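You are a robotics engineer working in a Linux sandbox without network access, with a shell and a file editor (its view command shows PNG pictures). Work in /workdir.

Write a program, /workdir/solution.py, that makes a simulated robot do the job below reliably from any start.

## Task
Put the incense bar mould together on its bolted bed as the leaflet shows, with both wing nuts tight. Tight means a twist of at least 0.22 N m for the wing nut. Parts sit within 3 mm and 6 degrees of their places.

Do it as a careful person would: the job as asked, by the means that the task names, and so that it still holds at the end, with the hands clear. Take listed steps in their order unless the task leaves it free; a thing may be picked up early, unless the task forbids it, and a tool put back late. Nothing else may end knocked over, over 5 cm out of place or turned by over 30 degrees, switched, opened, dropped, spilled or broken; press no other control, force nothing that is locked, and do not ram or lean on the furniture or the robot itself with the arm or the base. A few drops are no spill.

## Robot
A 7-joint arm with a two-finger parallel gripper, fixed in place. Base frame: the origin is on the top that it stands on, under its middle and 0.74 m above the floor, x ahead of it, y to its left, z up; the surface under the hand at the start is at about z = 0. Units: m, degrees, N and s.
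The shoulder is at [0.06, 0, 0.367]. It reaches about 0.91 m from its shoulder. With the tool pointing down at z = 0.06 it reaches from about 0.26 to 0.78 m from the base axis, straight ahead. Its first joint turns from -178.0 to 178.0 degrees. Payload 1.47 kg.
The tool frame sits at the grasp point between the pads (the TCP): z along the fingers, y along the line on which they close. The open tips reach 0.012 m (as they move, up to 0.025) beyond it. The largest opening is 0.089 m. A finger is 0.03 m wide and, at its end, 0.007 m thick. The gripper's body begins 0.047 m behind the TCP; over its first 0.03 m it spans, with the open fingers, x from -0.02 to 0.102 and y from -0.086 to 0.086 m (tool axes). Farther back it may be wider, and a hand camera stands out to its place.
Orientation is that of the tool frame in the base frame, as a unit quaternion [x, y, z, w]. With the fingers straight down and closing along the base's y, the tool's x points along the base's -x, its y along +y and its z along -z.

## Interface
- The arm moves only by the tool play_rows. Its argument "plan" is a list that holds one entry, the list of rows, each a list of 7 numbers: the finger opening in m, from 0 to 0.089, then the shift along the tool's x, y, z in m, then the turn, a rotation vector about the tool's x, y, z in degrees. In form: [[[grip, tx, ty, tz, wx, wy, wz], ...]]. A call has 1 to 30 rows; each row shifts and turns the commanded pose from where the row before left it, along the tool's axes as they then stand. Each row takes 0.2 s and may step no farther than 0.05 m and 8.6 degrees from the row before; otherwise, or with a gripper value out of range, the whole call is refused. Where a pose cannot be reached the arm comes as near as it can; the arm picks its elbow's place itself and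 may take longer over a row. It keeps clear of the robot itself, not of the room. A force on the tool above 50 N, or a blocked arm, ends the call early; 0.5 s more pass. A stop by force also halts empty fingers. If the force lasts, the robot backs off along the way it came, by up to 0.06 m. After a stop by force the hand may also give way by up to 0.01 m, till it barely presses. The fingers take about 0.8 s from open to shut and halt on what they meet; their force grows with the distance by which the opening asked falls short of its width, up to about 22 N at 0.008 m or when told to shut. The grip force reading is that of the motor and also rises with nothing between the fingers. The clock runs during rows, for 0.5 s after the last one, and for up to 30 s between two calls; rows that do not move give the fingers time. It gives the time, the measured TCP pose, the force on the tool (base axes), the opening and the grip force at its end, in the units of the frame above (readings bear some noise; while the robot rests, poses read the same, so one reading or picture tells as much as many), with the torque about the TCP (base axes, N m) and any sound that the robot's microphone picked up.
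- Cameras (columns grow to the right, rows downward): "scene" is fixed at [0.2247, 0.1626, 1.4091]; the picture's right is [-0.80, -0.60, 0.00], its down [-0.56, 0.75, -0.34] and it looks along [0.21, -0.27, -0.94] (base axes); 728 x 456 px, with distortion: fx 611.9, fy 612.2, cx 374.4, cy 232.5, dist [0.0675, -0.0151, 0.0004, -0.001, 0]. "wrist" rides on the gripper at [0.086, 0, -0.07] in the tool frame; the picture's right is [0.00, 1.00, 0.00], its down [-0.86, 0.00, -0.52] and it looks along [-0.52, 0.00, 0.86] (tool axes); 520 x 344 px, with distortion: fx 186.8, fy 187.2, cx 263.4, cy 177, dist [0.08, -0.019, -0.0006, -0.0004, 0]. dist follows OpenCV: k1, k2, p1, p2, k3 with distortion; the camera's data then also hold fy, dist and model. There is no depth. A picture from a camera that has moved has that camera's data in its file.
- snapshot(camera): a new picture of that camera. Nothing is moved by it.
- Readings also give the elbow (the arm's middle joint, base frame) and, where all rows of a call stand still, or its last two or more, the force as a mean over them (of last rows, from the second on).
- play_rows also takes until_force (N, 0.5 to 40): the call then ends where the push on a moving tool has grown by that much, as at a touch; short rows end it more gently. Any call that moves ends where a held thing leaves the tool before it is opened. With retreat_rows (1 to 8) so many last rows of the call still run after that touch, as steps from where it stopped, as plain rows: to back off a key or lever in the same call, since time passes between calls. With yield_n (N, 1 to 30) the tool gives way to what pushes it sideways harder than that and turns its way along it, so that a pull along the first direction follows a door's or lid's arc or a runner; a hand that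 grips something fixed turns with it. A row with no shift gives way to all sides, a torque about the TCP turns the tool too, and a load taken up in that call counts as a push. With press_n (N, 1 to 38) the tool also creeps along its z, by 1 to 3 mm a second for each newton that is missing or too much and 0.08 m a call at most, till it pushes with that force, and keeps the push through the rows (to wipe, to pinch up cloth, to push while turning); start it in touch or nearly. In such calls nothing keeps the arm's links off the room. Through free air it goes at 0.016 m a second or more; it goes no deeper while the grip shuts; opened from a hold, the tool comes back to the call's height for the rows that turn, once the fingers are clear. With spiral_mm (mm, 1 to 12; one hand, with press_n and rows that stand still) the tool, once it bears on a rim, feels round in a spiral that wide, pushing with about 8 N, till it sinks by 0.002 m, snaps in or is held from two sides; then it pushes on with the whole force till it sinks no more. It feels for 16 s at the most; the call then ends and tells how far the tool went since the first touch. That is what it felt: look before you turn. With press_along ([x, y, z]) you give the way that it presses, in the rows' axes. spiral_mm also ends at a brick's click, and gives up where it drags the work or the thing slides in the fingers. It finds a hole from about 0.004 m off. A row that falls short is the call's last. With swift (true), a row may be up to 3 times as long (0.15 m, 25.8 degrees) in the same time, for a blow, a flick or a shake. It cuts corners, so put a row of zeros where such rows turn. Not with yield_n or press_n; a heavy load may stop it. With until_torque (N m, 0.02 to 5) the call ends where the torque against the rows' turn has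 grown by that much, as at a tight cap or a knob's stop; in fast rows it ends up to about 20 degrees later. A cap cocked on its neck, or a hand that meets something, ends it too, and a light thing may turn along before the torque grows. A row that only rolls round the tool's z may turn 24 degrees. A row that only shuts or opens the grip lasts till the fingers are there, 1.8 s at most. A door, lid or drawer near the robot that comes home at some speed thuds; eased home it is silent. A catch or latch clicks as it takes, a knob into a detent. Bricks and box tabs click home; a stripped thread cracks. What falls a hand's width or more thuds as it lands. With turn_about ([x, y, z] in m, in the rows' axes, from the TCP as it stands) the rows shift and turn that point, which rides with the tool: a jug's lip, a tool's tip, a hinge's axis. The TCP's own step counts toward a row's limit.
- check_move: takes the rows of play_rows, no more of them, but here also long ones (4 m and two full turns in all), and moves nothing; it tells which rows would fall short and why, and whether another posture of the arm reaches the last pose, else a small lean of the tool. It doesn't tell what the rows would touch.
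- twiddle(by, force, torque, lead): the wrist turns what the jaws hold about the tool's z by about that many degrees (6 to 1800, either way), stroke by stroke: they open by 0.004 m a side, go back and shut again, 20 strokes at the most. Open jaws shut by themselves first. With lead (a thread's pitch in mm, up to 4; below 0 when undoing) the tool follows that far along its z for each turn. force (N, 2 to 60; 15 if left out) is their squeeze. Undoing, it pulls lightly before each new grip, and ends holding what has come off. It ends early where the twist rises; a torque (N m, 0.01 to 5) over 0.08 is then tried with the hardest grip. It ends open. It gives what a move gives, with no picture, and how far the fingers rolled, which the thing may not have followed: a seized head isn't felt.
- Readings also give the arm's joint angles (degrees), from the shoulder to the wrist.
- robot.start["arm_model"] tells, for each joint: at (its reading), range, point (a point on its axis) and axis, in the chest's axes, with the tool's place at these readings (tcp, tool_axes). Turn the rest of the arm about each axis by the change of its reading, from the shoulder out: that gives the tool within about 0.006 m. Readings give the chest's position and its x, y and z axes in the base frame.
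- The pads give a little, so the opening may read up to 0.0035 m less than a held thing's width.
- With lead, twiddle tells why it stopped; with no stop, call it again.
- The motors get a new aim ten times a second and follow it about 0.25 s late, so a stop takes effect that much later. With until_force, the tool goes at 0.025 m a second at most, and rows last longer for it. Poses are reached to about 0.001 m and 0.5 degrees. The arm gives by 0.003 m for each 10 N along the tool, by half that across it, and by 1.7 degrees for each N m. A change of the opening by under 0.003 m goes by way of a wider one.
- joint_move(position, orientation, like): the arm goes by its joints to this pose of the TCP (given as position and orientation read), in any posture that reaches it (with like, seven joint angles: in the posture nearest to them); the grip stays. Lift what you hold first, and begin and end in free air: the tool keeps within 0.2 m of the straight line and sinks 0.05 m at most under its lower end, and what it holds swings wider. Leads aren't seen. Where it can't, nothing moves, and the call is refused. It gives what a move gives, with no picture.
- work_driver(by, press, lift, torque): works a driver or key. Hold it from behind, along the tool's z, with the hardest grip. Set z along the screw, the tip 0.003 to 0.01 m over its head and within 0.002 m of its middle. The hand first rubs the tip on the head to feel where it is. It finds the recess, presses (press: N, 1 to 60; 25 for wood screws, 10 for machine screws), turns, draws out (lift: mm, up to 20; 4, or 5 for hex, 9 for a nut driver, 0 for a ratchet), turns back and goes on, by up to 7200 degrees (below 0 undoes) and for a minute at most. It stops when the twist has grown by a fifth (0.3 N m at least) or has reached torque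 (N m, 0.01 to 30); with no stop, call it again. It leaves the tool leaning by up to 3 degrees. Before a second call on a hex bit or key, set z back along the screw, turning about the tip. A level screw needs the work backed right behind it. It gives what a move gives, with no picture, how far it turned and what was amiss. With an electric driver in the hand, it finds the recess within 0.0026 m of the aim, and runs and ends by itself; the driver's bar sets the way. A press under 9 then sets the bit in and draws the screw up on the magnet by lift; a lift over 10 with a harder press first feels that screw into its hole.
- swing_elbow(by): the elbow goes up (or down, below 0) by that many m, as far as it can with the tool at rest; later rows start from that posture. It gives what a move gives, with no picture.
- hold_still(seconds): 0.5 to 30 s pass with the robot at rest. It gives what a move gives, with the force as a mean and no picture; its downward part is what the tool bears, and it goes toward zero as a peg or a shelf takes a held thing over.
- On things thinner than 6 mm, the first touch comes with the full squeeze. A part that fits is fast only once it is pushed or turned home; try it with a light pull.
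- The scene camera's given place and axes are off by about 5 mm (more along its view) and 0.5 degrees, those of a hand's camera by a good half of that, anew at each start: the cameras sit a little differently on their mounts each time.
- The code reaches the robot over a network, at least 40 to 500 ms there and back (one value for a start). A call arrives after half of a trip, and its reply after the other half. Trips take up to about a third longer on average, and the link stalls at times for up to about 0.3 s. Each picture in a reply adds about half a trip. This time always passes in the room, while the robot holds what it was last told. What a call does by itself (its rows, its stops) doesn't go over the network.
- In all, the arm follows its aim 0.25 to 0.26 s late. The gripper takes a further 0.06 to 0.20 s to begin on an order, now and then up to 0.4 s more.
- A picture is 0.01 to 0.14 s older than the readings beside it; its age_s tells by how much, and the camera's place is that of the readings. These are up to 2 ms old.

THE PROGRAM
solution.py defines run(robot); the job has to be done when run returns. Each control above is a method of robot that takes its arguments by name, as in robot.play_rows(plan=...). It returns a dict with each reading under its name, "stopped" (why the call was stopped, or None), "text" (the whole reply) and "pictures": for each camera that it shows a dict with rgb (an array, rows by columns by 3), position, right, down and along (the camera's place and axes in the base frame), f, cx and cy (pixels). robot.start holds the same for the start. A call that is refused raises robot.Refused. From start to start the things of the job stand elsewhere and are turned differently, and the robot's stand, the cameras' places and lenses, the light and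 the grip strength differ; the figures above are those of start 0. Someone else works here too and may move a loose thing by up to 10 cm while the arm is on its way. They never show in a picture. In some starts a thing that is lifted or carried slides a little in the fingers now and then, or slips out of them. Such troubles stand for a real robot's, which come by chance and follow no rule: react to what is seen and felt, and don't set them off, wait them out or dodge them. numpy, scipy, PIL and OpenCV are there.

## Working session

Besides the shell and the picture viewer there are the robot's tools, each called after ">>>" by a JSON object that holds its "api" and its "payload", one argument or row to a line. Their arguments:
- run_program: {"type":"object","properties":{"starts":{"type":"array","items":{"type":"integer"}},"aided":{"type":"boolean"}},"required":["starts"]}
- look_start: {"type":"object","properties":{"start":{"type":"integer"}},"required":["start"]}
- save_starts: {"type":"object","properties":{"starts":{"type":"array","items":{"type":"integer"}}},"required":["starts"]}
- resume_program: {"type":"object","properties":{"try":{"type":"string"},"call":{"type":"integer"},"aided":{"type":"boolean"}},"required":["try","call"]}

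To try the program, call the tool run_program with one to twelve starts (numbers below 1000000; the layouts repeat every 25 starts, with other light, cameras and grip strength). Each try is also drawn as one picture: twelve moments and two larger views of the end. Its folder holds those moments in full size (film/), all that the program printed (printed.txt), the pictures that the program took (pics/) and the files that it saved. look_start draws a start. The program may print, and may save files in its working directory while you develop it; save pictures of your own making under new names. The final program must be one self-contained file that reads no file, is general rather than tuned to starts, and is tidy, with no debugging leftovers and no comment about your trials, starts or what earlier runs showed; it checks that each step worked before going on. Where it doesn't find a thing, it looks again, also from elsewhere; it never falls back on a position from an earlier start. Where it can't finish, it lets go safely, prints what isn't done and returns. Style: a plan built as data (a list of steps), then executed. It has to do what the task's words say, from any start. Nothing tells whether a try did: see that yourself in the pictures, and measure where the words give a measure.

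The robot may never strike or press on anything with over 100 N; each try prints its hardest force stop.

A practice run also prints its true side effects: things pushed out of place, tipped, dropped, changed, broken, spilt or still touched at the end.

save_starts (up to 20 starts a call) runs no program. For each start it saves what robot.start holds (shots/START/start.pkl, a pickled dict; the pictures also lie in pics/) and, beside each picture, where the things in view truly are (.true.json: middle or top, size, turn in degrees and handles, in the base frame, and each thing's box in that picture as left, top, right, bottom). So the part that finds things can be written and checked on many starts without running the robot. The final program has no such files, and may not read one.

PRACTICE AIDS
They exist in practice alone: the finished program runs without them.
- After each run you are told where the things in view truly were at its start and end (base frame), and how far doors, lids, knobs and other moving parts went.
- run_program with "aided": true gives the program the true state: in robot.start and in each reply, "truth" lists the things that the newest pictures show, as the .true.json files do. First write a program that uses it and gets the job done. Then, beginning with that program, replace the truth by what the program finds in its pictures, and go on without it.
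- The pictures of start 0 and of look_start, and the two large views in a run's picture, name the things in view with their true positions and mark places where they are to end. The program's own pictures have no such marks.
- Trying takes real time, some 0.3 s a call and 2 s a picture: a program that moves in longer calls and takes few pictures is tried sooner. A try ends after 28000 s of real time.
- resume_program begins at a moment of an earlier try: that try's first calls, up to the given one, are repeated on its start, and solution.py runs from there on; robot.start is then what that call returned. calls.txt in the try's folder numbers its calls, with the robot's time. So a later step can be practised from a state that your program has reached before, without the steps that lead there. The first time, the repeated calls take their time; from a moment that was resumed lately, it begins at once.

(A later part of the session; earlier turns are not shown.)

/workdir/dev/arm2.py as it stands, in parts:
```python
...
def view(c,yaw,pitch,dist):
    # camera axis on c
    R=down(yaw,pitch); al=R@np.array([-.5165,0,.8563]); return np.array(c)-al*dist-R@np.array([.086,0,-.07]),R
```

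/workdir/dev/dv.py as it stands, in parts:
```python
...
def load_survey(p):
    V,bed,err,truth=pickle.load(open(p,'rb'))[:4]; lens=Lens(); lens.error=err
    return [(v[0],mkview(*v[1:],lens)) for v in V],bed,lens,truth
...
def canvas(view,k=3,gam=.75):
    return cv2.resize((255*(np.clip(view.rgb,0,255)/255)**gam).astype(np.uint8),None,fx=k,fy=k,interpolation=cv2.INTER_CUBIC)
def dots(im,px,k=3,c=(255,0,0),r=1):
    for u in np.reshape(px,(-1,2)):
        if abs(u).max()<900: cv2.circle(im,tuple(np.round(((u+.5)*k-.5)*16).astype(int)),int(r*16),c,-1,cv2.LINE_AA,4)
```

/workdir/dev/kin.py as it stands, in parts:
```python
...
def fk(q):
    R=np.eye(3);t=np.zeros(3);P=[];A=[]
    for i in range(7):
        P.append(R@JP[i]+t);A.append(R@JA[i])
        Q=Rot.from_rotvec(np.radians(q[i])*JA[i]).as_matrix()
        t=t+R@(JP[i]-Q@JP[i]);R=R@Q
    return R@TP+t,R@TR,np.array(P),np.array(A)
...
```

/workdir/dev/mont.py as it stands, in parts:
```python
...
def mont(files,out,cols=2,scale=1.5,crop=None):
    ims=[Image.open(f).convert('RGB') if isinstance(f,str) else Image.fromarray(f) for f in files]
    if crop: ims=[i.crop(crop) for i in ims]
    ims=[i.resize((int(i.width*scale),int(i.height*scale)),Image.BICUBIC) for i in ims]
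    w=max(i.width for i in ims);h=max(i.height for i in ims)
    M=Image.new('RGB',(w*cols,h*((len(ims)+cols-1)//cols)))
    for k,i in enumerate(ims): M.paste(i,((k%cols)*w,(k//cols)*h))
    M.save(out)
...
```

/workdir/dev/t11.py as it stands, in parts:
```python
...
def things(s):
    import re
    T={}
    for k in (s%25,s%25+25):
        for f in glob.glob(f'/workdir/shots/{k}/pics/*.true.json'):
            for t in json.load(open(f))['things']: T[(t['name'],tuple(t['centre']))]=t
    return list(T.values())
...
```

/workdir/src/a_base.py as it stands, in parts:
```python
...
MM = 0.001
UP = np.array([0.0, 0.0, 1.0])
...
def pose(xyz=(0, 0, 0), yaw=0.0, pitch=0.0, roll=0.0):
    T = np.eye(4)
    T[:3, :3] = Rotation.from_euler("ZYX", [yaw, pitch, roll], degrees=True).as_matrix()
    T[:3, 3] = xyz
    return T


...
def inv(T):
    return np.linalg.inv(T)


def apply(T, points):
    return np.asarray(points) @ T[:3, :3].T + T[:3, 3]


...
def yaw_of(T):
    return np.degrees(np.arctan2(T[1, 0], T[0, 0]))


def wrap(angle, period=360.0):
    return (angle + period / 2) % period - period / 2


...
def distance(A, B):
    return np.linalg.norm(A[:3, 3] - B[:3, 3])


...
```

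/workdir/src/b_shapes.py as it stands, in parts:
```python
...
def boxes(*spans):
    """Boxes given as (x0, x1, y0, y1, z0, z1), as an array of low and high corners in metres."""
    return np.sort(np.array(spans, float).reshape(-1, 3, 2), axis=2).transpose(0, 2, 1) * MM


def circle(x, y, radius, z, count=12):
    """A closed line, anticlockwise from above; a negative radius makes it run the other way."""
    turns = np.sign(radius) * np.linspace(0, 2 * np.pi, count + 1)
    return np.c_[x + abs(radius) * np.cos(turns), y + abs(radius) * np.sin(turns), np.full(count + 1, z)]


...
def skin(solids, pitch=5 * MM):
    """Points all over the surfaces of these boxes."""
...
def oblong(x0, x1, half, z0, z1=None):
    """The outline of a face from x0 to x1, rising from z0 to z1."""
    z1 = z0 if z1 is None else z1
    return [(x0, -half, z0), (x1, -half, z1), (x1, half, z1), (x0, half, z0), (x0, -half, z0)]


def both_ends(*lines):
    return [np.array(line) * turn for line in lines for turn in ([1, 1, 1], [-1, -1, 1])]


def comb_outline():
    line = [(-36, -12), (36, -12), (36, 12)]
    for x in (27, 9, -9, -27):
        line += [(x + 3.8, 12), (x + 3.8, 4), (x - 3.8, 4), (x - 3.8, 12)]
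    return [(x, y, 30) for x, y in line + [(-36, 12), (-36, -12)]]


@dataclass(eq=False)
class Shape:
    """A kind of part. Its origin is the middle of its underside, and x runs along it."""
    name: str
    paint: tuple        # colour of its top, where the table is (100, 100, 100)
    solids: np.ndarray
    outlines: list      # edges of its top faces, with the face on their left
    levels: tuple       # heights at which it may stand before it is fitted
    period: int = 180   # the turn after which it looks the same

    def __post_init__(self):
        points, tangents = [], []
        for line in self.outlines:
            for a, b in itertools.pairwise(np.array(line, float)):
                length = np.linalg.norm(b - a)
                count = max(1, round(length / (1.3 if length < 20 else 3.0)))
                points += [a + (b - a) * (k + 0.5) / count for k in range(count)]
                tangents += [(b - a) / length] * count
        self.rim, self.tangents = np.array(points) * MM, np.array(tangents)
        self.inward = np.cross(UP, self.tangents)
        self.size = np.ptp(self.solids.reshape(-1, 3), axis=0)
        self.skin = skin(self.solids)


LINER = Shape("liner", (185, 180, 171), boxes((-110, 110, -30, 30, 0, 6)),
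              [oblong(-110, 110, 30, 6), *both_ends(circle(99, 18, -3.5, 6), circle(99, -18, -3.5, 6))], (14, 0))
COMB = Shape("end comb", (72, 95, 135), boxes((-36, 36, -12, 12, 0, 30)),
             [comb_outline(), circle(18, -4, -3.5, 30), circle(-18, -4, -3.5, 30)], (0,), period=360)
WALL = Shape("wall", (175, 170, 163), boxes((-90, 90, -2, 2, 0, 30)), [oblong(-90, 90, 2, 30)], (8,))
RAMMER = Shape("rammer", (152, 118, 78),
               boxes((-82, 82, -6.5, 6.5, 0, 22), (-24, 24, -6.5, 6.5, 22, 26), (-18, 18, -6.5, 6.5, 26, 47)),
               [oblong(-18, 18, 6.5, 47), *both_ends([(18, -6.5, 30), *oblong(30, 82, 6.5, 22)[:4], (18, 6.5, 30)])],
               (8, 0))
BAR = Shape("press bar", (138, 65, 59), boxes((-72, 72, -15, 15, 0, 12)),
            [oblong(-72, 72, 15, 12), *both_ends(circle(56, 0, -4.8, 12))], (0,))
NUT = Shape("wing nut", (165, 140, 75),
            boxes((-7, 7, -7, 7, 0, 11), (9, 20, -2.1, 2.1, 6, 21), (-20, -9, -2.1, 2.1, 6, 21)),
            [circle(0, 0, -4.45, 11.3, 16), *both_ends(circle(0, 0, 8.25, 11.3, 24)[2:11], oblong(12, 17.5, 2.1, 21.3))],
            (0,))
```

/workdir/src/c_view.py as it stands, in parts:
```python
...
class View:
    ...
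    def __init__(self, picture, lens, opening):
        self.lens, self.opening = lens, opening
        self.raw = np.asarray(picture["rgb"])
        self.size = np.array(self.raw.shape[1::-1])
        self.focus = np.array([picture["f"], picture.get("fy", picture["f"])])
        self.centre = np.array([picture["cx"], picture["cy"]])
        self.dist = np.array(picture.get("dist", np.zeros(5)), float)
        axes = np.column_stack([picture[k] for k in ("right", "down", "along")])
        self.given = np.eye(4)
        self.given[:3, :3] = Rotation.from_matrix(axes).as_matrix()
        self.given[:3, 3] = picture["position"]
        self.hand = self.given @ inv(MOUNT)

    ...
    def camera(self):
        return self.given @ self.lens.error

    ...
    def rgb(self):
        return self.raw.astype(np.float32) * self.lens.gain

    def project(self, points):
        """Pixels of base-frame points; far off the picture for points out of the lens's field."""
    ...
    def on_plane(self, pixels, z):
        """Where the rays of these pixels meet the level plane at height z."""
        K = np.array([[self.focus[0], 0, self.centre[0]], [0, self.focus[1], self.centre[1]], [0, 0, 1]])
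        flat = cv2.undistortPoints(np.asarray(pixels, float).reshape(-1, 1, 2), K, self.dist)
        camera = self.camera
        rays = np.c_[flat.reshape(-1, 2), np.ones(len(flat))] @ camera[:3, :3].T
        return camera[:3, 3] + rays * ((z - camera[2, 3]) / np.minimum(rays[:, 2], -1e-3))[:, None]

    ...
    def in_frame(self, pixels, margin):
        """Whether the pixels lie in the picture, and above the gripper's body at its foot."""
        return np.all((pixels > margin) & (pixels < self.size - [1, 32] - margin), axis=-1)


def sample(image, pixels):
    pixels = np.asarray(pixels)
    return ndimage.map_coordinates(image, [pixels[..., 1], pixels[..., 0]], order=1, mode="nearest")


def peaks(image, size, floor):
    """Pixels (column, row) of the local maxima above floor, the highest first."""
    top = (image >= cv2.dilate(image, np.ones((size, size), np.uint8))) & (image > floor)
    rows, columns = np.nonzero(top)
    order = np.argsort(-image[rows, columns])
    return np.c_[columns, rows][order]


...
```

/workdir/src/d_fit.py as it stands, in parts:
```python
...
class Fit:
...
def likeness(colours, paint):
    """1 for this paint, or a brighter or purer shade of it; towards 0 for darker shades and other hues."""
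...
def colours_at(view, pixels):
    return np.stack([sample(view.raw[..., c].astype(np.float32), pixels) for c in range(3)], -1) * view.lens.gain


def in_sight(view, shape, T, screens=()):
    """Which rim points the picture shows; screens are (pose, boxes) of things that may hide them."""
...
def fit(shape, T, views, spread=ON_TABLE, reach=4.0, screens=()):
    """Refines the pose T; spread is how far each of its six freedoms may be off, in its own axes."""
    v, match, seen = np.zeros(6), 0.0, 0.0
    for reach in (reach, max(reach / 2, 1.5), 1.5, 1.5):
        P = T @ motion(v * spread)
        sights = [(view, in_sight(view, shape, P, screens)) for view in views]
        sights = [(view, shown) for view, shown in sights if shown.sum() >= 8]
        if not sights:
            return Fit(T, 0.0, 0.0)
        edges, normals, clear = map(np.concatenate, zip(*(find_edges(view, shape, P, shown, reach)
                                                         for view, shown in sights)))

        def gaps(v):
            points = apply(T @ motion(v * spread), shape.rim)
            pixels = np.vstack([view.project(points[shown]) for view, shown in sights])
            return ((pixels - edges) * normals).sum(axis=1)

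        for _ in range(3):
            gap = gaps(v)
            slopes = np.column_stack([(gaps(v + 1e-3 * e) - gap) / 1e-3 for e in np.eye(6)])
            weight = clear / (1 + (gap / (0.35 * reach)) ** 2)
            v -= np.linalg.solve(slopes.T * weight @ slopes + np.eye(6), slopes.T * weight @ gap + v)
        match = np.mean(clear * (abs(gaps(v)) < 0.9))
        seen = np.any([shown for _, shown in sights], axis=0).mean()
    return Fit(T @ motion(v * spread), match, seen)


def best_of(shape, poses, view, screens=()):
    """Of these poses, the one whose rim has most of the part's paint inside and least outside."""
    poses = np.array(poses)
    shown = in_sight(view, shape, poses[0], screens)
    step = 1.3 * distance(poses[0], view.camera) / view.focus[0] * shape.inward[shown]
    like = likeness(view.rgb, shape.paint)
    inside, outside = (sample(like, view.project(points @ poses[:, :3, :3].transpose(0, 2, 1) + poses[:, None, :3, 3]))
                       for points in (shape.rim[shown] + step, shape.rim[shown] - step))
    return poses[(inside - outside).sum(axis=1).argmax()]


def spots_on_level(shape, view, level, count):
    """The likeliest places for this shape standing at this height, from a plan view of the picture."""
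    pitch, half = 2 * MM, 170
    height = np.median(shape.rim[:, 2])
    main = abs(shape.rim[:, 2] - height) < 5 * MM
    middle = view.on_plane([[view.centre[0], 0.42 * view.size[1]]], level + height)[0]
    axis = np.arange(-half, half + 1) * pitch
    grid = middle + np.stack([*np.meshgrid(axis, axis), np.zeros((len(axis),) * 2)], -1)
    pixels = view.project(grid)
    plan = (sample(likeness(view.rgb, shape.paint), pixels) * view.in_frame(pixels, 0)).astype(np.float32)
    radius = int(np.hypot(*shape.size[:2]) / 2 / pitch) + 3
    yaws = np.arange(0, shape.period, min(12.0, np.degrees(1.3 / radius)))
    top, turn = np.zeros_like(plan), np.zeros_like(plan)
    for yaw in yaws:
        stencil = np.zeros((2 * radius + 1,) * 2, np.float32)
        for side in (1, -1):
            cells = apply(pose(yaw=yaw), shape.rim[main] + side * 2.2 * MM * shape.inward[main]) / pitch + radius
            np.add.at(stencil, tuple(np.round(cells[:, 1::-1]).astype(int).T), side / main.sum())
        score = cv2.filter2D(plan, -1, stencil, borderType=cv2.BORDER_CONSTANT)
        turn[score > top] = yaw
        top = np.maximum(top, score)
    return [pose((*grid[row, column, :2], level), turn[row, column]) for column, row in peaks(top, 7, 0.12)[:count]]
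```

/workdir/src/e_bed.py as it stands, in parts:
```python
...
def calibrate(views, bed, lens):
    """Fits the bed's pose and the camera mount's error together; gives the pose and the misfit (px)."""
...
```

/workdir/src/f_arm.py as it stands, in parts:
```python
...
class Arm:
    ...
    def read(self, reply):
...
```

```bash
cd /workdir && cat dev/e3.py; tail -c 2500 runs/006_start2/printed.txt; python - <<'E'
import sys; sys.path.insert(0,'/workdir/dev')
from kin import *
for j4 in (-3,0,20,140,150,160,170,178):
    p,R,P,A=fk([0,0,0,j4,0,0,0]); print(j4,round(np.linalg.norm(P[5]-P[0]),3))
E
```

```text
def run(robot):
    A=Arm2(robot)
    A.jm([0.43,-0.22,0.28],down(0))
    def st(d,hold=1,**kw):
        p0=A.p.copy(); p=A.cp+np.array(d)/1000
        rows=A.rows(p,A.cR,p0=A.cp,R0=A.cR)+[[A.grip,0,0,0,0,0,0]]*hold
        o=A.take(robot.play_rows(plan=[rows],**kw)); A.cp=p
        print(d,'moved',np.round((A.p-p0)*1000,1),'err',np.round((A.p-A.cp)*1000,1),o['orientation'],o['joint angles'],o['stopped'])
    A.go([0.50,-0.22,0.14],hold=2)
    for ax in range(3):
        for s in (1,-1,1):
            for k in range(5):
                d=[0,0,0];d[ax]=.5*s; st(d)
    for k in range(3): st([0,0,-10])
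    for k in range(3): st([0,0,-5],0,until_force=5)
    for k in range(2): st([0,0,30])
    st([0,0,-45],0,until_force=5)
    st([0,0,45]);st([0,0,-45]);st([0,0,0],10)
    print(robot.check_move(plan=[[[0.05,0.5,0,0,0,0,0]]]))
    print(robot.swing_elbow(by=0.1)['text'])
2, 0.0, 35.8, -26.3] None
[0, 0, 0.5] moved [-0.5  0.2 -0.1] err [-0.6 -0.5 -0. ] [1.0, -0.001, 0.0, -0.001] [-26.6, 20.9, 0.3, 123.3, 0.0, 35.8, -26.3] None
[0, 0, -10] moved [ 0.9  0.6 -9.4] err [0.3 0.1 0.6] [1.0, 0.0, 0.0, -0.001] [-26.5, 22.2, 0.3, 123.3, 0.0, 34.5, -26.2] None
[0, 0, -10] moved [  0.7  -0.3 -10.9] err [ 1.  -0.2 -0.3] [1.0, -0.001, 0.0, -0.001] [-26.5, 23.8, 0.3, 123.1, 0.0, 33.1, -26.2] None
[0, 0, -10] moved [-0.4 -0.1 -9.4] err [ 0.6 -0.3  0.3] [1.0, -0.001, 0.001, -0.001] [-26.5, 25.1, 0.2, 123.2, 0.1, 31.7, -26.2] None
[0, 0, -5] moved [ 0.   0.3 -5. ] err [0.6 0.  0.3] [1.0, -0.001, 0.001, -0.001] [-26.4, 25.8, 0.2, 123.2, 0.1, 31.0, -26.2] None
[0, 0, -5] moved [ 0.3 -0.2 -5.5] err [ 0.9 -0.2 -0.2] [1.0, -0.001, 0.001, -0.001] [-26.4, 26.6, 0.2, 123.1, 0.1, 30.3, -26.2] None
[0, 0, -5] moved [-0.5  0.2 -4.7] err [0.4 0.  0.1] [1.0, -0.001, 0.0, -0.001] [-26.4, 27.2, 0.2, 123.1, 0.1, 29.7, -26.2] None
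[0, 0, 30] moved [-0.1  0.4 29.6] err [ 0.3  0.4 -0.3] [1.0, -0.001, 0.001, -0.001] [-26.4, 23.0, 0.2, 123.4, 0.1, 33.6, -26.2] None
[0, 0, 30] moved [ 1.1 -1.1 28.2] err [ 1.4 -0.7 -2.1] [1.0, -0.001, 0.001, -0.001] [-26.4, 19.6, 0.2, 122.7, 0.1, 37.7, -26.3] None
[0, 0, -45] moved [ -0.7  -2.5 -44.5] err [ 0.7 -3.2 -1.6] [1.0, -0.001, 0.0, -0.001] [-26.5, 25.5, 0.0, 122.9, 0.2, 31.6, -26.6] None
[0, 0, 45] moved [ 0.3  0.9 45.5] err [ 1.  -2.3 -1.1] [1.0, -0.001, 0.001, -0.001] [-26.4, 19.4, 0.0, 122.6, 0.2, 37.9, -26.5] None
[0, 0, -45] moved [  0.2   0.1 -44.1] err [ 1.2 -2.2 -0.2] [1.0, 0.0, 0.0, -0.001] [-26.3, 25.3, -0.1, 122.9, 0.3, 31.9, -26.6] None
[0, 0, 0] moved [ 0.1 -0.2  0.1] err [ 1.3 -2.4 -0.1] [1.0, -0.001, 0.001, -0.001] [-26.3, 25.3, -0.1, 122.9, 0.3, 31.8, -26.6] None
{'stopped': None, 'text': 'would fall short: row 1 (row 1: the arm is stretched; short by 0.249 m and 0.0 degrees; no clear posture reaches the last pose from here)', 'would fall short': 'row 1 (row 1: the arm is stretched; short by 0.249 m and 0.0 degrees; no clear posture reaches the last pose from here)', 'pictures': {}}
time_s: 64.5
position: [0.5038, -0.2199, 0.1124]
orientation: [1.0, -0.001, 0.001, -0.001]
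ft_force: [-1.1, -0.2, -0.3]
ft_torque: [-0.01, 0.0, -0.03]
width: 0.0889
finger_force: 0.1
joint angles: [-26.3, 25.3, -0.1, 122.9, 0.3, 31.8, -26.6]
elbow: [0.2145, -0.0757, 0.6069]
out of reach, approached as far as the arm can: row 1
chest position: [0.0001, 0.0, 0.367]
chest axes: [[1.0, 0.0, 0.0], [0.0, 1.0, 0.0], [0.0, 0.0, 1.0]]
-3 0.632
0 0.636
20 0.649
140 0.342
150 0.293
160 0.242
170 0.191
178 0.149
```

```bash
cd /workdir && python - <<'E'
p='/workdir/src/c_view.py'
s=open(p).read()
a=s.index('def sample'); b=s.index('def peaks')
s=s[:a]+'''def sample(image, pixels):
    """The image's values at these pixels, which may be an array of any shape."""
    pixels = np.asarray(pixels, np.float32)
    grid = pixels.reshape(len(pixels), -1, 2)
    values = cv2.remap(image.astype(np.float32, copy=False), grid, None, cv2.INTER_LINEAR,
                       borderMode=cv2.BORDER_REPLICATE)
    return values.reshape(pixels.shape[:-1] + image.shape[2:])


'''+s[b:]
s=s.replace('''        self.raw = np.asarray(picture["rgb"])''','''        self.raw = np.asarray(picture["rgb"], np.float32)''')
s=s.replace("return self.raw.astype(np.float32) * self.lens.gain","return self.raw * self.lens.gain")
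open(p,'w').write(s)

p='/workdir/src/d_fit.py'
s=open(p).read()
s=s.replace('''    return np.stack([sample(view.raw[..., c].astype(np.float32), pixels) for c in range(3)], -1) * view.lens.gain''','''    return sample(view.raw, pixels) * view.lens.gain''')
a=s.index('def best_of')
s=s[:a]+'''def best_of(shape, poses, view, screens=()):
    """Of these poses, the one whose rim has most of the part's paint inside and least outside."""
    poses = np.array(poses)
    shown = in_sight(view, shape, poses[0], screens)
    if not shown.any():
        return poses[0]
    step = 1.3 * distance(poses[0], view.camera) / view.focus[0] * shape.inward[shown]
    turns, shifts = poses[:, :3, :3].transpose(0, 2, 1), poses[:, None, :3, 3]
    inside, outside = (likeness(colours_at(view, view.project(points @ turns + shifts)), shape.paint)
                       for points in (shape.rim[shown] + step, shape.rim[shown] - step))
    return poses[((inside - outside) @ shape.weight[shown]).argmax()]


def along(T, reach, pitch):
    """T, and poses beside it along its x."""
    return [T] + [T @ pose((x, 0, 0)) for x in np.arange(-reach, reach + 1e-6, pitch)]


def spots_on_level(shape, view, level, count):
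    """The likeliest places for this shape standing at this height, from a plan view of the picture."""
    pitch = max(2 * MM, shape.size[0] / 90)
    heights, counts = np.unique(shape.rim[:, 2], return_counts=True)
    main = abs(shape.rim[:, 2] - heights[counts.argmax()]) < 4 * MM
    middle = view.on_plane([[view.centre[0], 0.42 * view.size[1]]], level + heights[counts.argmax()])[0]
    axis = np.arange(-0.9 * view.camera[2, 3] - shape.size[0] / 4, 0.9 * view.camera[2, 3] + shape.size[0] / 4, pitch)
    grid = middle + np.stack([*np.meshgrid(axis, axis), np.zeros((len(axis),) * 2)], -1)
    pixels = view.project(grid)
    plan = (likeness(colours_at(view, pixels), shape.paint) * view.in_frame(pixels, 0)).astype(np.float32)
    radius = int(np.linalg.norm(shape.rim[main, :2], axis=1).max() / pitch) + 3
    top, turn = np.zeros_like(plan), np.zeros_like(plan)
    for yaw in np.arange(0, shape.period, min(12.0, np.degrees(1.8 / radius))):
        stencil = np.zeros((2 * radius + 1,) * 2, np.float32)
        for side in (1, -1):
            cells = apply(pose(yaw=yaw), shape.rim[main] / pitch + side * 1.1 * shape.inward[main]) + radius
            np.add.at(stencil, tuple(np.round(cells[:, 1::-1]).astype(int).T), side / main.sum())
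        score = cv2.filter2D(plan, -1, stencil, borderType=cv2.BORDER_CONSTANT)
        turn[score > top] = yaw
        top = np.maximum(top, score)
    for _ in range(count):
        row, column = np.unravel_index(top.argmax(), top.shape)
        if top[row, column] < 0.12:
            return
        spot = pose((*grid[row, column, :2], level), turn[row, column])
        top[(abs(apply(inv(spot), grid)[..., :2]) < shape.size[:2] / 2 + 6 * MM).all(axis=-1)] = 0
        yield spot


def detect(shape, view, count):
    """Fits of this shape wherever the picture seems to show one."""
    fits = []
    for level in shape.levels:
        for T in spots_on_level(shape, view, level * MM, count):
            T = best_of(shape, [T @ pose(yaw=yaw) for yaw in range(0, shape.period, 12)], view)
            found = fit(shape, T, [view], reach=3)
            if found.match > 0.5:
                fits.append(fit(shape, best_of(shape, along(found.pose, 0.03, 1.5 * MM), view), [view], reach=2))
    return fits


'''
s=s.replace("match = np.mean(clear * (abs(gaps(v)) < 0.9))","""share = np.concatenate([shape.weight[shown] for _, shown in sights])
        match = np.average(clear * (abs(gaps(v)) < 0.9), weights=share)""")
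s=s.replace("seen = np.any([shown for _, shown in sights], axis=0).mean()","seen = np.average(np.any([shown for _, shown in sights], axis=0), weights=shape.weight)")
open(p,'w').write(s)

p='/workdir/src/b_shapes.py'
s=open(p).read()
a=s.index('@dataclass(eq=False)')
s=s[:a]+'''@dataclass(eq=False)
class Shape:
    """A kind of thing. Its origin is the middle of its underside, and x runs along it."""
    name: str
    paint: tuple            # colour of its top, where the table is (100, 100, 100)
    solids: np.ndarray
    outlines: list          # edges of its top faces, with the face on their left
    levels: tuple = (0,)    # heights at which it may stand at first
    period: int = 180       # the turn after which it looks the same
    width: float = 0        # across y, where the fingers take it
    spare: float = 0        # how much wider they open on the way down
    tips: float = 0         # how far above its underside the fingertips are
    offsets: tuple = (0,)   # how far along it from its middle they may be
    entry: float = 0        # how far above its seat it meets the pins, slots or studs

    def __post_init__(self):
        points, tangents = [], []
        for line in self.outlines:
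            for a, b in itertools.pairwise(np.array(line, float)):
                length = np.linalg.norm(b - a)
                count = max(1, round(length / (1.2 if length < 20 else 3.0)))
                points += [a + (b - a) * (k + 0.5) / count for k in range(count)]
                tangents += [(b - a) / length] * count
        self.rim, self.tangents = np.array(points) * MM, np.array(tangents)
        self.inward = np.cross(UP, self.tangents)
        lengthwise = abs(self.tangents[:, 0]) > abs(self.tangents[:, 1])
        self.weight = np.where(lengthwise, 1.0, max(1.0, 0.4 * lengthwise.sum() / (~lengthwise).sum()))
        self.size = np.ptp(self.solids.reshape(-1, 3), axis=0)
        self.skin = skin(self.solids, max(4 * MM, self.size[0] / 40))


LINER = Shape("liner", (185, 180, 171), boxes((-110, 110, -30, 30, 0, 6)),
              [oblong(-110, 110, 30, 6), *both_ends(circle(99, 18, -3.5, 6), circle(99, -18, -3.5, 6))],
              levels=(14, 0), width=60, spare=16, tips=-1.0, offsets=(36, 45, 60, -36), entry=30.5)
COMB = Shape("end comb", (72, 95, 135), boxes((-36, 36, -12, 12, 0, 30)),
             [comb_outline(), circle(18, -4, -3.5, 30), circle(-18, -4, -3.5, 30)],
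             period=360, width=24, spare=14, tips=13, offsets=(0, 18, -18), entry=24.5)
WALL = Shape("wall", (175, 170, 163), boxes((-90, 90, -2, 2, 0, 30)), [oblong(-90, 90, 2, 30)],
             levels=(8,), width=4, spare=10, tips=19, offsets=(10, 30, 50), entry=30)
RAMMER = Shape("rammer", (152, 118, 78),
               boxes((-82, 82, -6.5, 6.5, 0, 22), (-24, 24, -6.5, 6.5, 22, 26), (-18, 18, -6.5, 6.5, 26, 47)),
               [oblong(-18, 18, 6.5, 47), *both_ends([(18, -6.5, 30), *oblong(30, 82, 6.5, 22)[:4], (18, 6.5, 30)])],
               levels=(8, 0), width=13, spare=12, tips=34, entry=30)
BAR = Shape("press bar", (138, 65, 59), boxes((-72, 72, -15, 15, 0, 12)),
            [oblong(-72, 72, 15, 12), *both_ends(circle(56, 0, -4.8, 12))],
            width=30, spare=14, tips=2.5, offsets=(0, 15, -15, 30, -30), entry=22.5)
NUT = Shape("wing nut", (165, 140, 75),
            boxes((-7, 7, -7, 7, 0, 11), (9, 20, -2.1, 2.1, 6, 21), (-20, -9, -2.1, 2.1, 6, 21)),
            [circle(0, 0, -4.45, 11.3, 16), *both_ends(circle(0, 0, 8.25, 11.3, 24)[2:11], oblong(12, 17.5, 2.1, 21.3))],
            width=4.2, spare=14, tips=13, entry=10.5)
LEAFLET = Shape("leaflet", (165, 160, 152),
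                boxes(*[(-210, 210, 0.53 * z - 8, 0.53 * z + 12, z, z + 22) for z in range(0, 260, 22)]),
                [[(-210, 140, 264), (-210, 0, 0), (210, 0, 0), (210, 140, 264)]], period=360)


'''
open(p,'w').write(s)
E
cat > dev/t14.py <<'E'
exec(open('/workdir/dev/t11.py').read().split("if __name__")[0])
import time
SH={'mould liner':LINER,'end comb':COMB,'mould wall':WALL,'rammer':RAMMER,'press bar':BAR,'wing nut':NUT,'mould leaflet':LEAFLET}
def tpose(t):
    sh=SH[t['name']]
    if sh is LEAFLET: return pose((*t['centre'][:2],0),t['yaw'])@pose((0,-.0965,0))
    return pose((*t['centre'][:2],t['foot_top_z'][0]),t['yaw']+(90 if sh in(COMB,BAR) else 0))
def prep(p):
    s=int(p.split('start')[1].split('/')[0]); V,bed,lens,truth=load_survey(p)
    sv=[v for t,v in V if t=='survey']
    pts=apply(bed,[(x,y,0) for x in np.arange(-.2,.2,.01) for y in np.arange(-.2,.2,.01)])
    lens.gain=(100/np.median(colours_at(sv[0],sv[0].project(pts)),0)).astype(np.float32)
    bed,m=calibrate([v for t,v in V],bed,lens)
    return s,V,sv,bed,lens
if __name__=='__main__':
  for p in sorted(glob.glob('/workdir/runs/009_*/survey.pkl'))[int(sys.argv[1])::2]:
    s,V,sv,bed,lens=prep(p); T=things(s); t0=time.time()
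    for name,sh in SH.items():
        tr=[tpose(t) for t in T if t['name']==name]; t1=time.time()
        found=[f for v in sv for f in detect(sh,v,{WALL:6,RAMMER:6,NUT:5,COMB:3}.get(sh,2)) if f.seen>.5]
        good=[[f for f in found if distance(f.pose,q)<(.005 if sh is not LEAFLET else .02) and abs(wrap(yaw_of(f.pose)-yaw_of(q),sh.period))<12 and abs(f.pose[2,3]-q[2,3])<.002] for q in tr]
        bad=sorted([f for f in found if all(np.linalg.norm((f.pose-q)[:2,3])>.015 for q in tr)],key=lambda f:-f.match)[:2]
        print(s,name[-3:],'%.1fs'%(time.time()-t1),[round(float(max([f.match for f in g],default=0)),2) for g in good],*['%.2f/%.1f (%.2f %.2f)'%(f.match,f.seen,*apply(inv(bed),f.pose[:3,3])[:2]) for f in bad if f.match>.55])
E
export OMP_NUM_THREADS=1; (python dev/t14.py 0 > /tmp/a.txt & python dev/t14.py 1 > /tmp/b.txt; wait); cat /tmp/a.txt /tmp/b.txt | sort -k2,2 -s
```

```text
0 all 4.0s [1.0, 0.9, 0.95, 0.95] 0.57/1.0 (0.12 -0.20)
10 all 3.3s [1.0, 1.0, 0.95, 1.0] 0.84/1.0 (-0.50 -0.03) 0.56/0.8 (0.23 0.11)
14 all 3.5s [1.0, 1.0, 1.0, 1.0] 0.58/0.8 (-0.19 -0.12)
4 all 3.9s [1.0, 1.0, 1.0, 1.0] 0.78/0.8 (0.19 0.07) 0.56/1.0 (0.12 -0.20)
6 all 3.6s [1.0, 1.0, 1.0, 0.95]
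8 all 3.6s [1.0, 0.9, 1.0, 1.0] 0.64/0.7 (0.23 0.06)
1 all 4.0s [1.0, 1.0, 1.0, 1.0]
13 all 3.4s [0.9, 0.99, 1.0, 1.0] 0.55/0.8 (-0.21 -0.17)
3 all 3.2s [0.95, 1.0, 1.0, 1.0]
5 all 4.2s [1.0, 1.0, 1.0, 1.0] 0.75/0.8 (0.19 0.06) 0.65/0.7 (0.21 0.08)
7 all 3.9s [1.0, 0.95, 0.9, 1.0] 0.84/1.0 (-0.50 -0.03) 0.56/0.8 (0.23 0.04)
9 all 3.9s [1.0, 1.0, 1.0, 0.86] 0.80/1.0 (-0.50 -0.03) 0.64/0.8 (0.21 0.11)
0 bar 4.7s [0.97]
10 bar 3.9s [0.98]
14 bar 3.9s [0.92]
4 bar 4.5s [0.99]
6 bar 4.7s [0.99]
8 bar 4.4s [1.0]
1 bar 4.5s [0.98]
13 bar 4.1s [0.88]
3 bar 4.1s [0.97]
5 bar 4.5s [0.99]
7 bar 4.6s [0.95]
9 bar 4.8s [0.98]
0 let 2.3s [0.0]
10 let 1.9s [0.0]
14 let 2.1s [0.0]
4 let 2.1s []
6 let 2.1s [0.0]
8 let 2.0s [0.0]
1 let 2.2s [0.0]
13 let 2.0s [0.0]
3 let 2.1s []
5 let 2.0s [0.0]
7 let 2.3s [0.0]
9 let 2.2s [0.0]
0 mer 7.4s [0.98, 0.97, 0.94] 0.73/0.9 (-0.49 -0.09) 0.65/0.9 (-0.49 -0.09)
10 mer 6.1s [0.95, 0.92, 0.96] 0.78/0.9 (-0.49 -0.09) 0.72/0.9 (-0.49 -0.09)
14 mer 6.5s [0.99, 0.96, 0.98] 0.64/0.9 (-0.49 -0.09) 0.59/0.9 (-0.49 -0.09)
4 mer 6.8s [0.98, 0.95, 0.96] 0.66/0.9 (-0.49 -0.09) 0.60/0.9 (-0.49 -0.13)
6 mer 7.1s [0.96, 0.95, 0.95] 0.73/0.9 (-0.49 -0.09) 0.67/0.9 (-0.49 -0.09)
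8 mer 7.3s [0.97, 0.98, 0.97] 0.61/0.9 (-0.49 -0.09) 0.60/0.9 (-0.49 -0.09)
1 mer 7.6s [0.97, 0.96, 0.89] 0.66/0.9 (-0.49 -0.09) 0.64/0.9 (-0.49 -0.09)
13 mer 6.5s [0.96, 0.99, 0.94] 0.62/0.9 (-0.49 -0.09) 0.61/0.9 (-0.49 -0.09)
3 mer 6.2s [0.96, 0.95, 0.96] 0.65/0.9 (-0.49 -0.09) 0.61/0.9 (-0.49 -0.14)
5 mer 6.8s [0.98, 0.99, 0.89] 0.74/0.9 (-0.49 -0.09) 0.71/0.9 (-0.49 -0.09)
7 mer 7.4s [0.98, 0.98, 0.98] 0.67/0.5 (0.29 0.04) 0.62/0.9 (-0.49 -0.09)
9 mer 6.6s [0.99, 0.98, 0.94] 0.76/0.9 (-0.49 -0.09) 0.69/0.9 (-0.48 -0.09)
0 ner 5.3s [1.0]
10 ner 4.3s [1.0]
14 ner 4.7s [1.0]
4 ner 5.2s [1.0]
6 ner 4.7s [1.0]
8 ner 5.1s [1.0]
1 ner 5.1s [1.0]
13 ner 4.5s [1.0]
3 ner 4.2s [1.0]
5 ner 4.9s [1.0]
7 ner 4.7s [1.0]
9 ner 4.9s [1.0]
0 nut 1.3s [0.98, 0.99]
10 nut 1.2s [0.96, 0.94]
14 nut 1.1s [0.92, 0.95]
4 nut 1.3s [1.0, 0.97]
6 nut 1.3s [0.99, 0.95]
8 nut 1.3s [1.0, 1.0]
1 nut 1.2s [1.0, 0.99]
13 nut 1.1s [1.0, 0.99]
3 nut 1.0s [0.97, 1.0]
5 nut 1.3s [0.97, 0.99]
7 nut 1.2s [0.0, 0.96]
9 nut 1.3s [0.99, 0.93]
0 omb 3.0s [0.99, 0.99]
10 omb 2.6s [0.97, 0.99]
14 omb 2.6s [0.99, 0.96]
4 omb 3.3s [1.0, 0.99]
6 omb 2.4s [0.98, 0.95]
8 omb 2.8s [0.98, 0.99]
1 omb 2.9s [0.99, 0.99]
13 omb 2.6s [0.97, 0.96]
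3 omb 2.5s [0.93, 0.97]
5 omb 3.1s [0.99, 0.98]
7 omb 2.7s [0.99, 0.99]
9 omb 3.0s [0.99, 0.99]
```

```bash
cd /workdir && python - <<'E'
p='/workdir/src/b_shapes.py'
s=open(p).read()
s=s.replace("boxes(*[(-210, 210, 0.53 * z - 8, 0.53 * z + 12, z, z + 22) for z in range(0, 260, 22)])","boxes(*[(-210, 210, 0.53 * z + 1, 0.53 * z + 3, z - 11, z) for z in range(11, 265, 11)])")
open(p,'w').write(s)
E
cat > dev/t15.py <<'E'
exec(open('/workdir/dev/t14.py').read().split("if __name__=='__main__':\n  for p")[0])
ims=[]
for p in sorted(glob.glob('/workdir/runs/009_*/survey.pkl')):
    s,V,sv,bed,lens=prep(p)
    vs=[v for t,v in V if t!='cal']
    found=[(f,v) for v in vs for f in detect(LEAFLET,v,2) if f.seen>.25]
    found.sort(key=lambda f:-f[0].match*f[0].seen)
    print(s,*['%.2f/%.2f (%.3f %.3f %.1f)'%(f.match,f.seen,*apply(inv(bed),f.pose[:3,3])[:2],wrap(yaw_of(f.pose)-yaw_of(bed))) for f,v in found[:4]])
    if found:
        f,v=found[0]; im=canvas(v,1); dots(im,v.project(apply(f.pose,LEAFLET.rim)),1,r=.7); ims.append(im)
mont(ims[:6],'/tmp/m.png',3,1.1)
E
python dev/t15.py
```

```text
0 1.00/0.52 (-0.001 -0.221 -179.9) 1.00/0.48 (0.000 -0.221 -179.9) 0.99/0.45 (-0.002 -0.221 -179.9)
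1 0.88/0.65 (-0.001 -0.221 -179.9) 0.93/0.57 (-0.002 -0.222 -180.0) 0.58/0.49 (0.198 -0.411 86.4) 0.58/0.46 (-0.127 -0.221 -180.0)
10 1.00/0.53 (0.009 -0.213 -179.8)
13 0.89/0.64 (0.001 -0.221 -179.9) 0.95/0.58 (-0.001 -0.221 -179.9) 0.58/0.47 (-0.122 -0.220 -179.9)
14 1.00/0.54 (-0.014 -0.218 179.8) 1.00/0.53 (-0.012 -0.218 179.8)
3 1.00/0.50 (-0.017 -0.214 179.5) 1.00/0.49 (-0.015 -0.214 179.5)
4 1.00/0.50 (-0.000 -0.222 -180.0) 1.00/0.44 (-0.002 -0.221 -180.0) 0.58/0.51 (-0.090 -0.222 -180.0)
5 1.00/0.57 (-0.001 -0.220 180.0) 0.64/0.51 (0.020 -0.220 -180.0)
6 1.00/0.49 (0.001 -0.213 178.4) 0.62/0.53 (-0.069 -0.210 178.3) 0.46/0.66 (-0.116 -0.291 -43.6) 0.59/0.51 (0.214 -0.415 90.5)
7 0.88/0.66 (0.000 -0.222 -179.9) 0.87/0.66 (0.000 -0.221 -179.9)
8 0.95/0.57 (-0.035 -0.216 -179.0) 1.00/0.51 (-0.033 -0.216 -179.0) 0.68/0.49 (-0.103 -0.217 -179.0) 0.50/0.59 (0.165 -0.359 85.5)
9 1.00/0.50 (0.002 -0.215 179.3) 0.59/0.51 (-0.100 -0.213 179.2)
```

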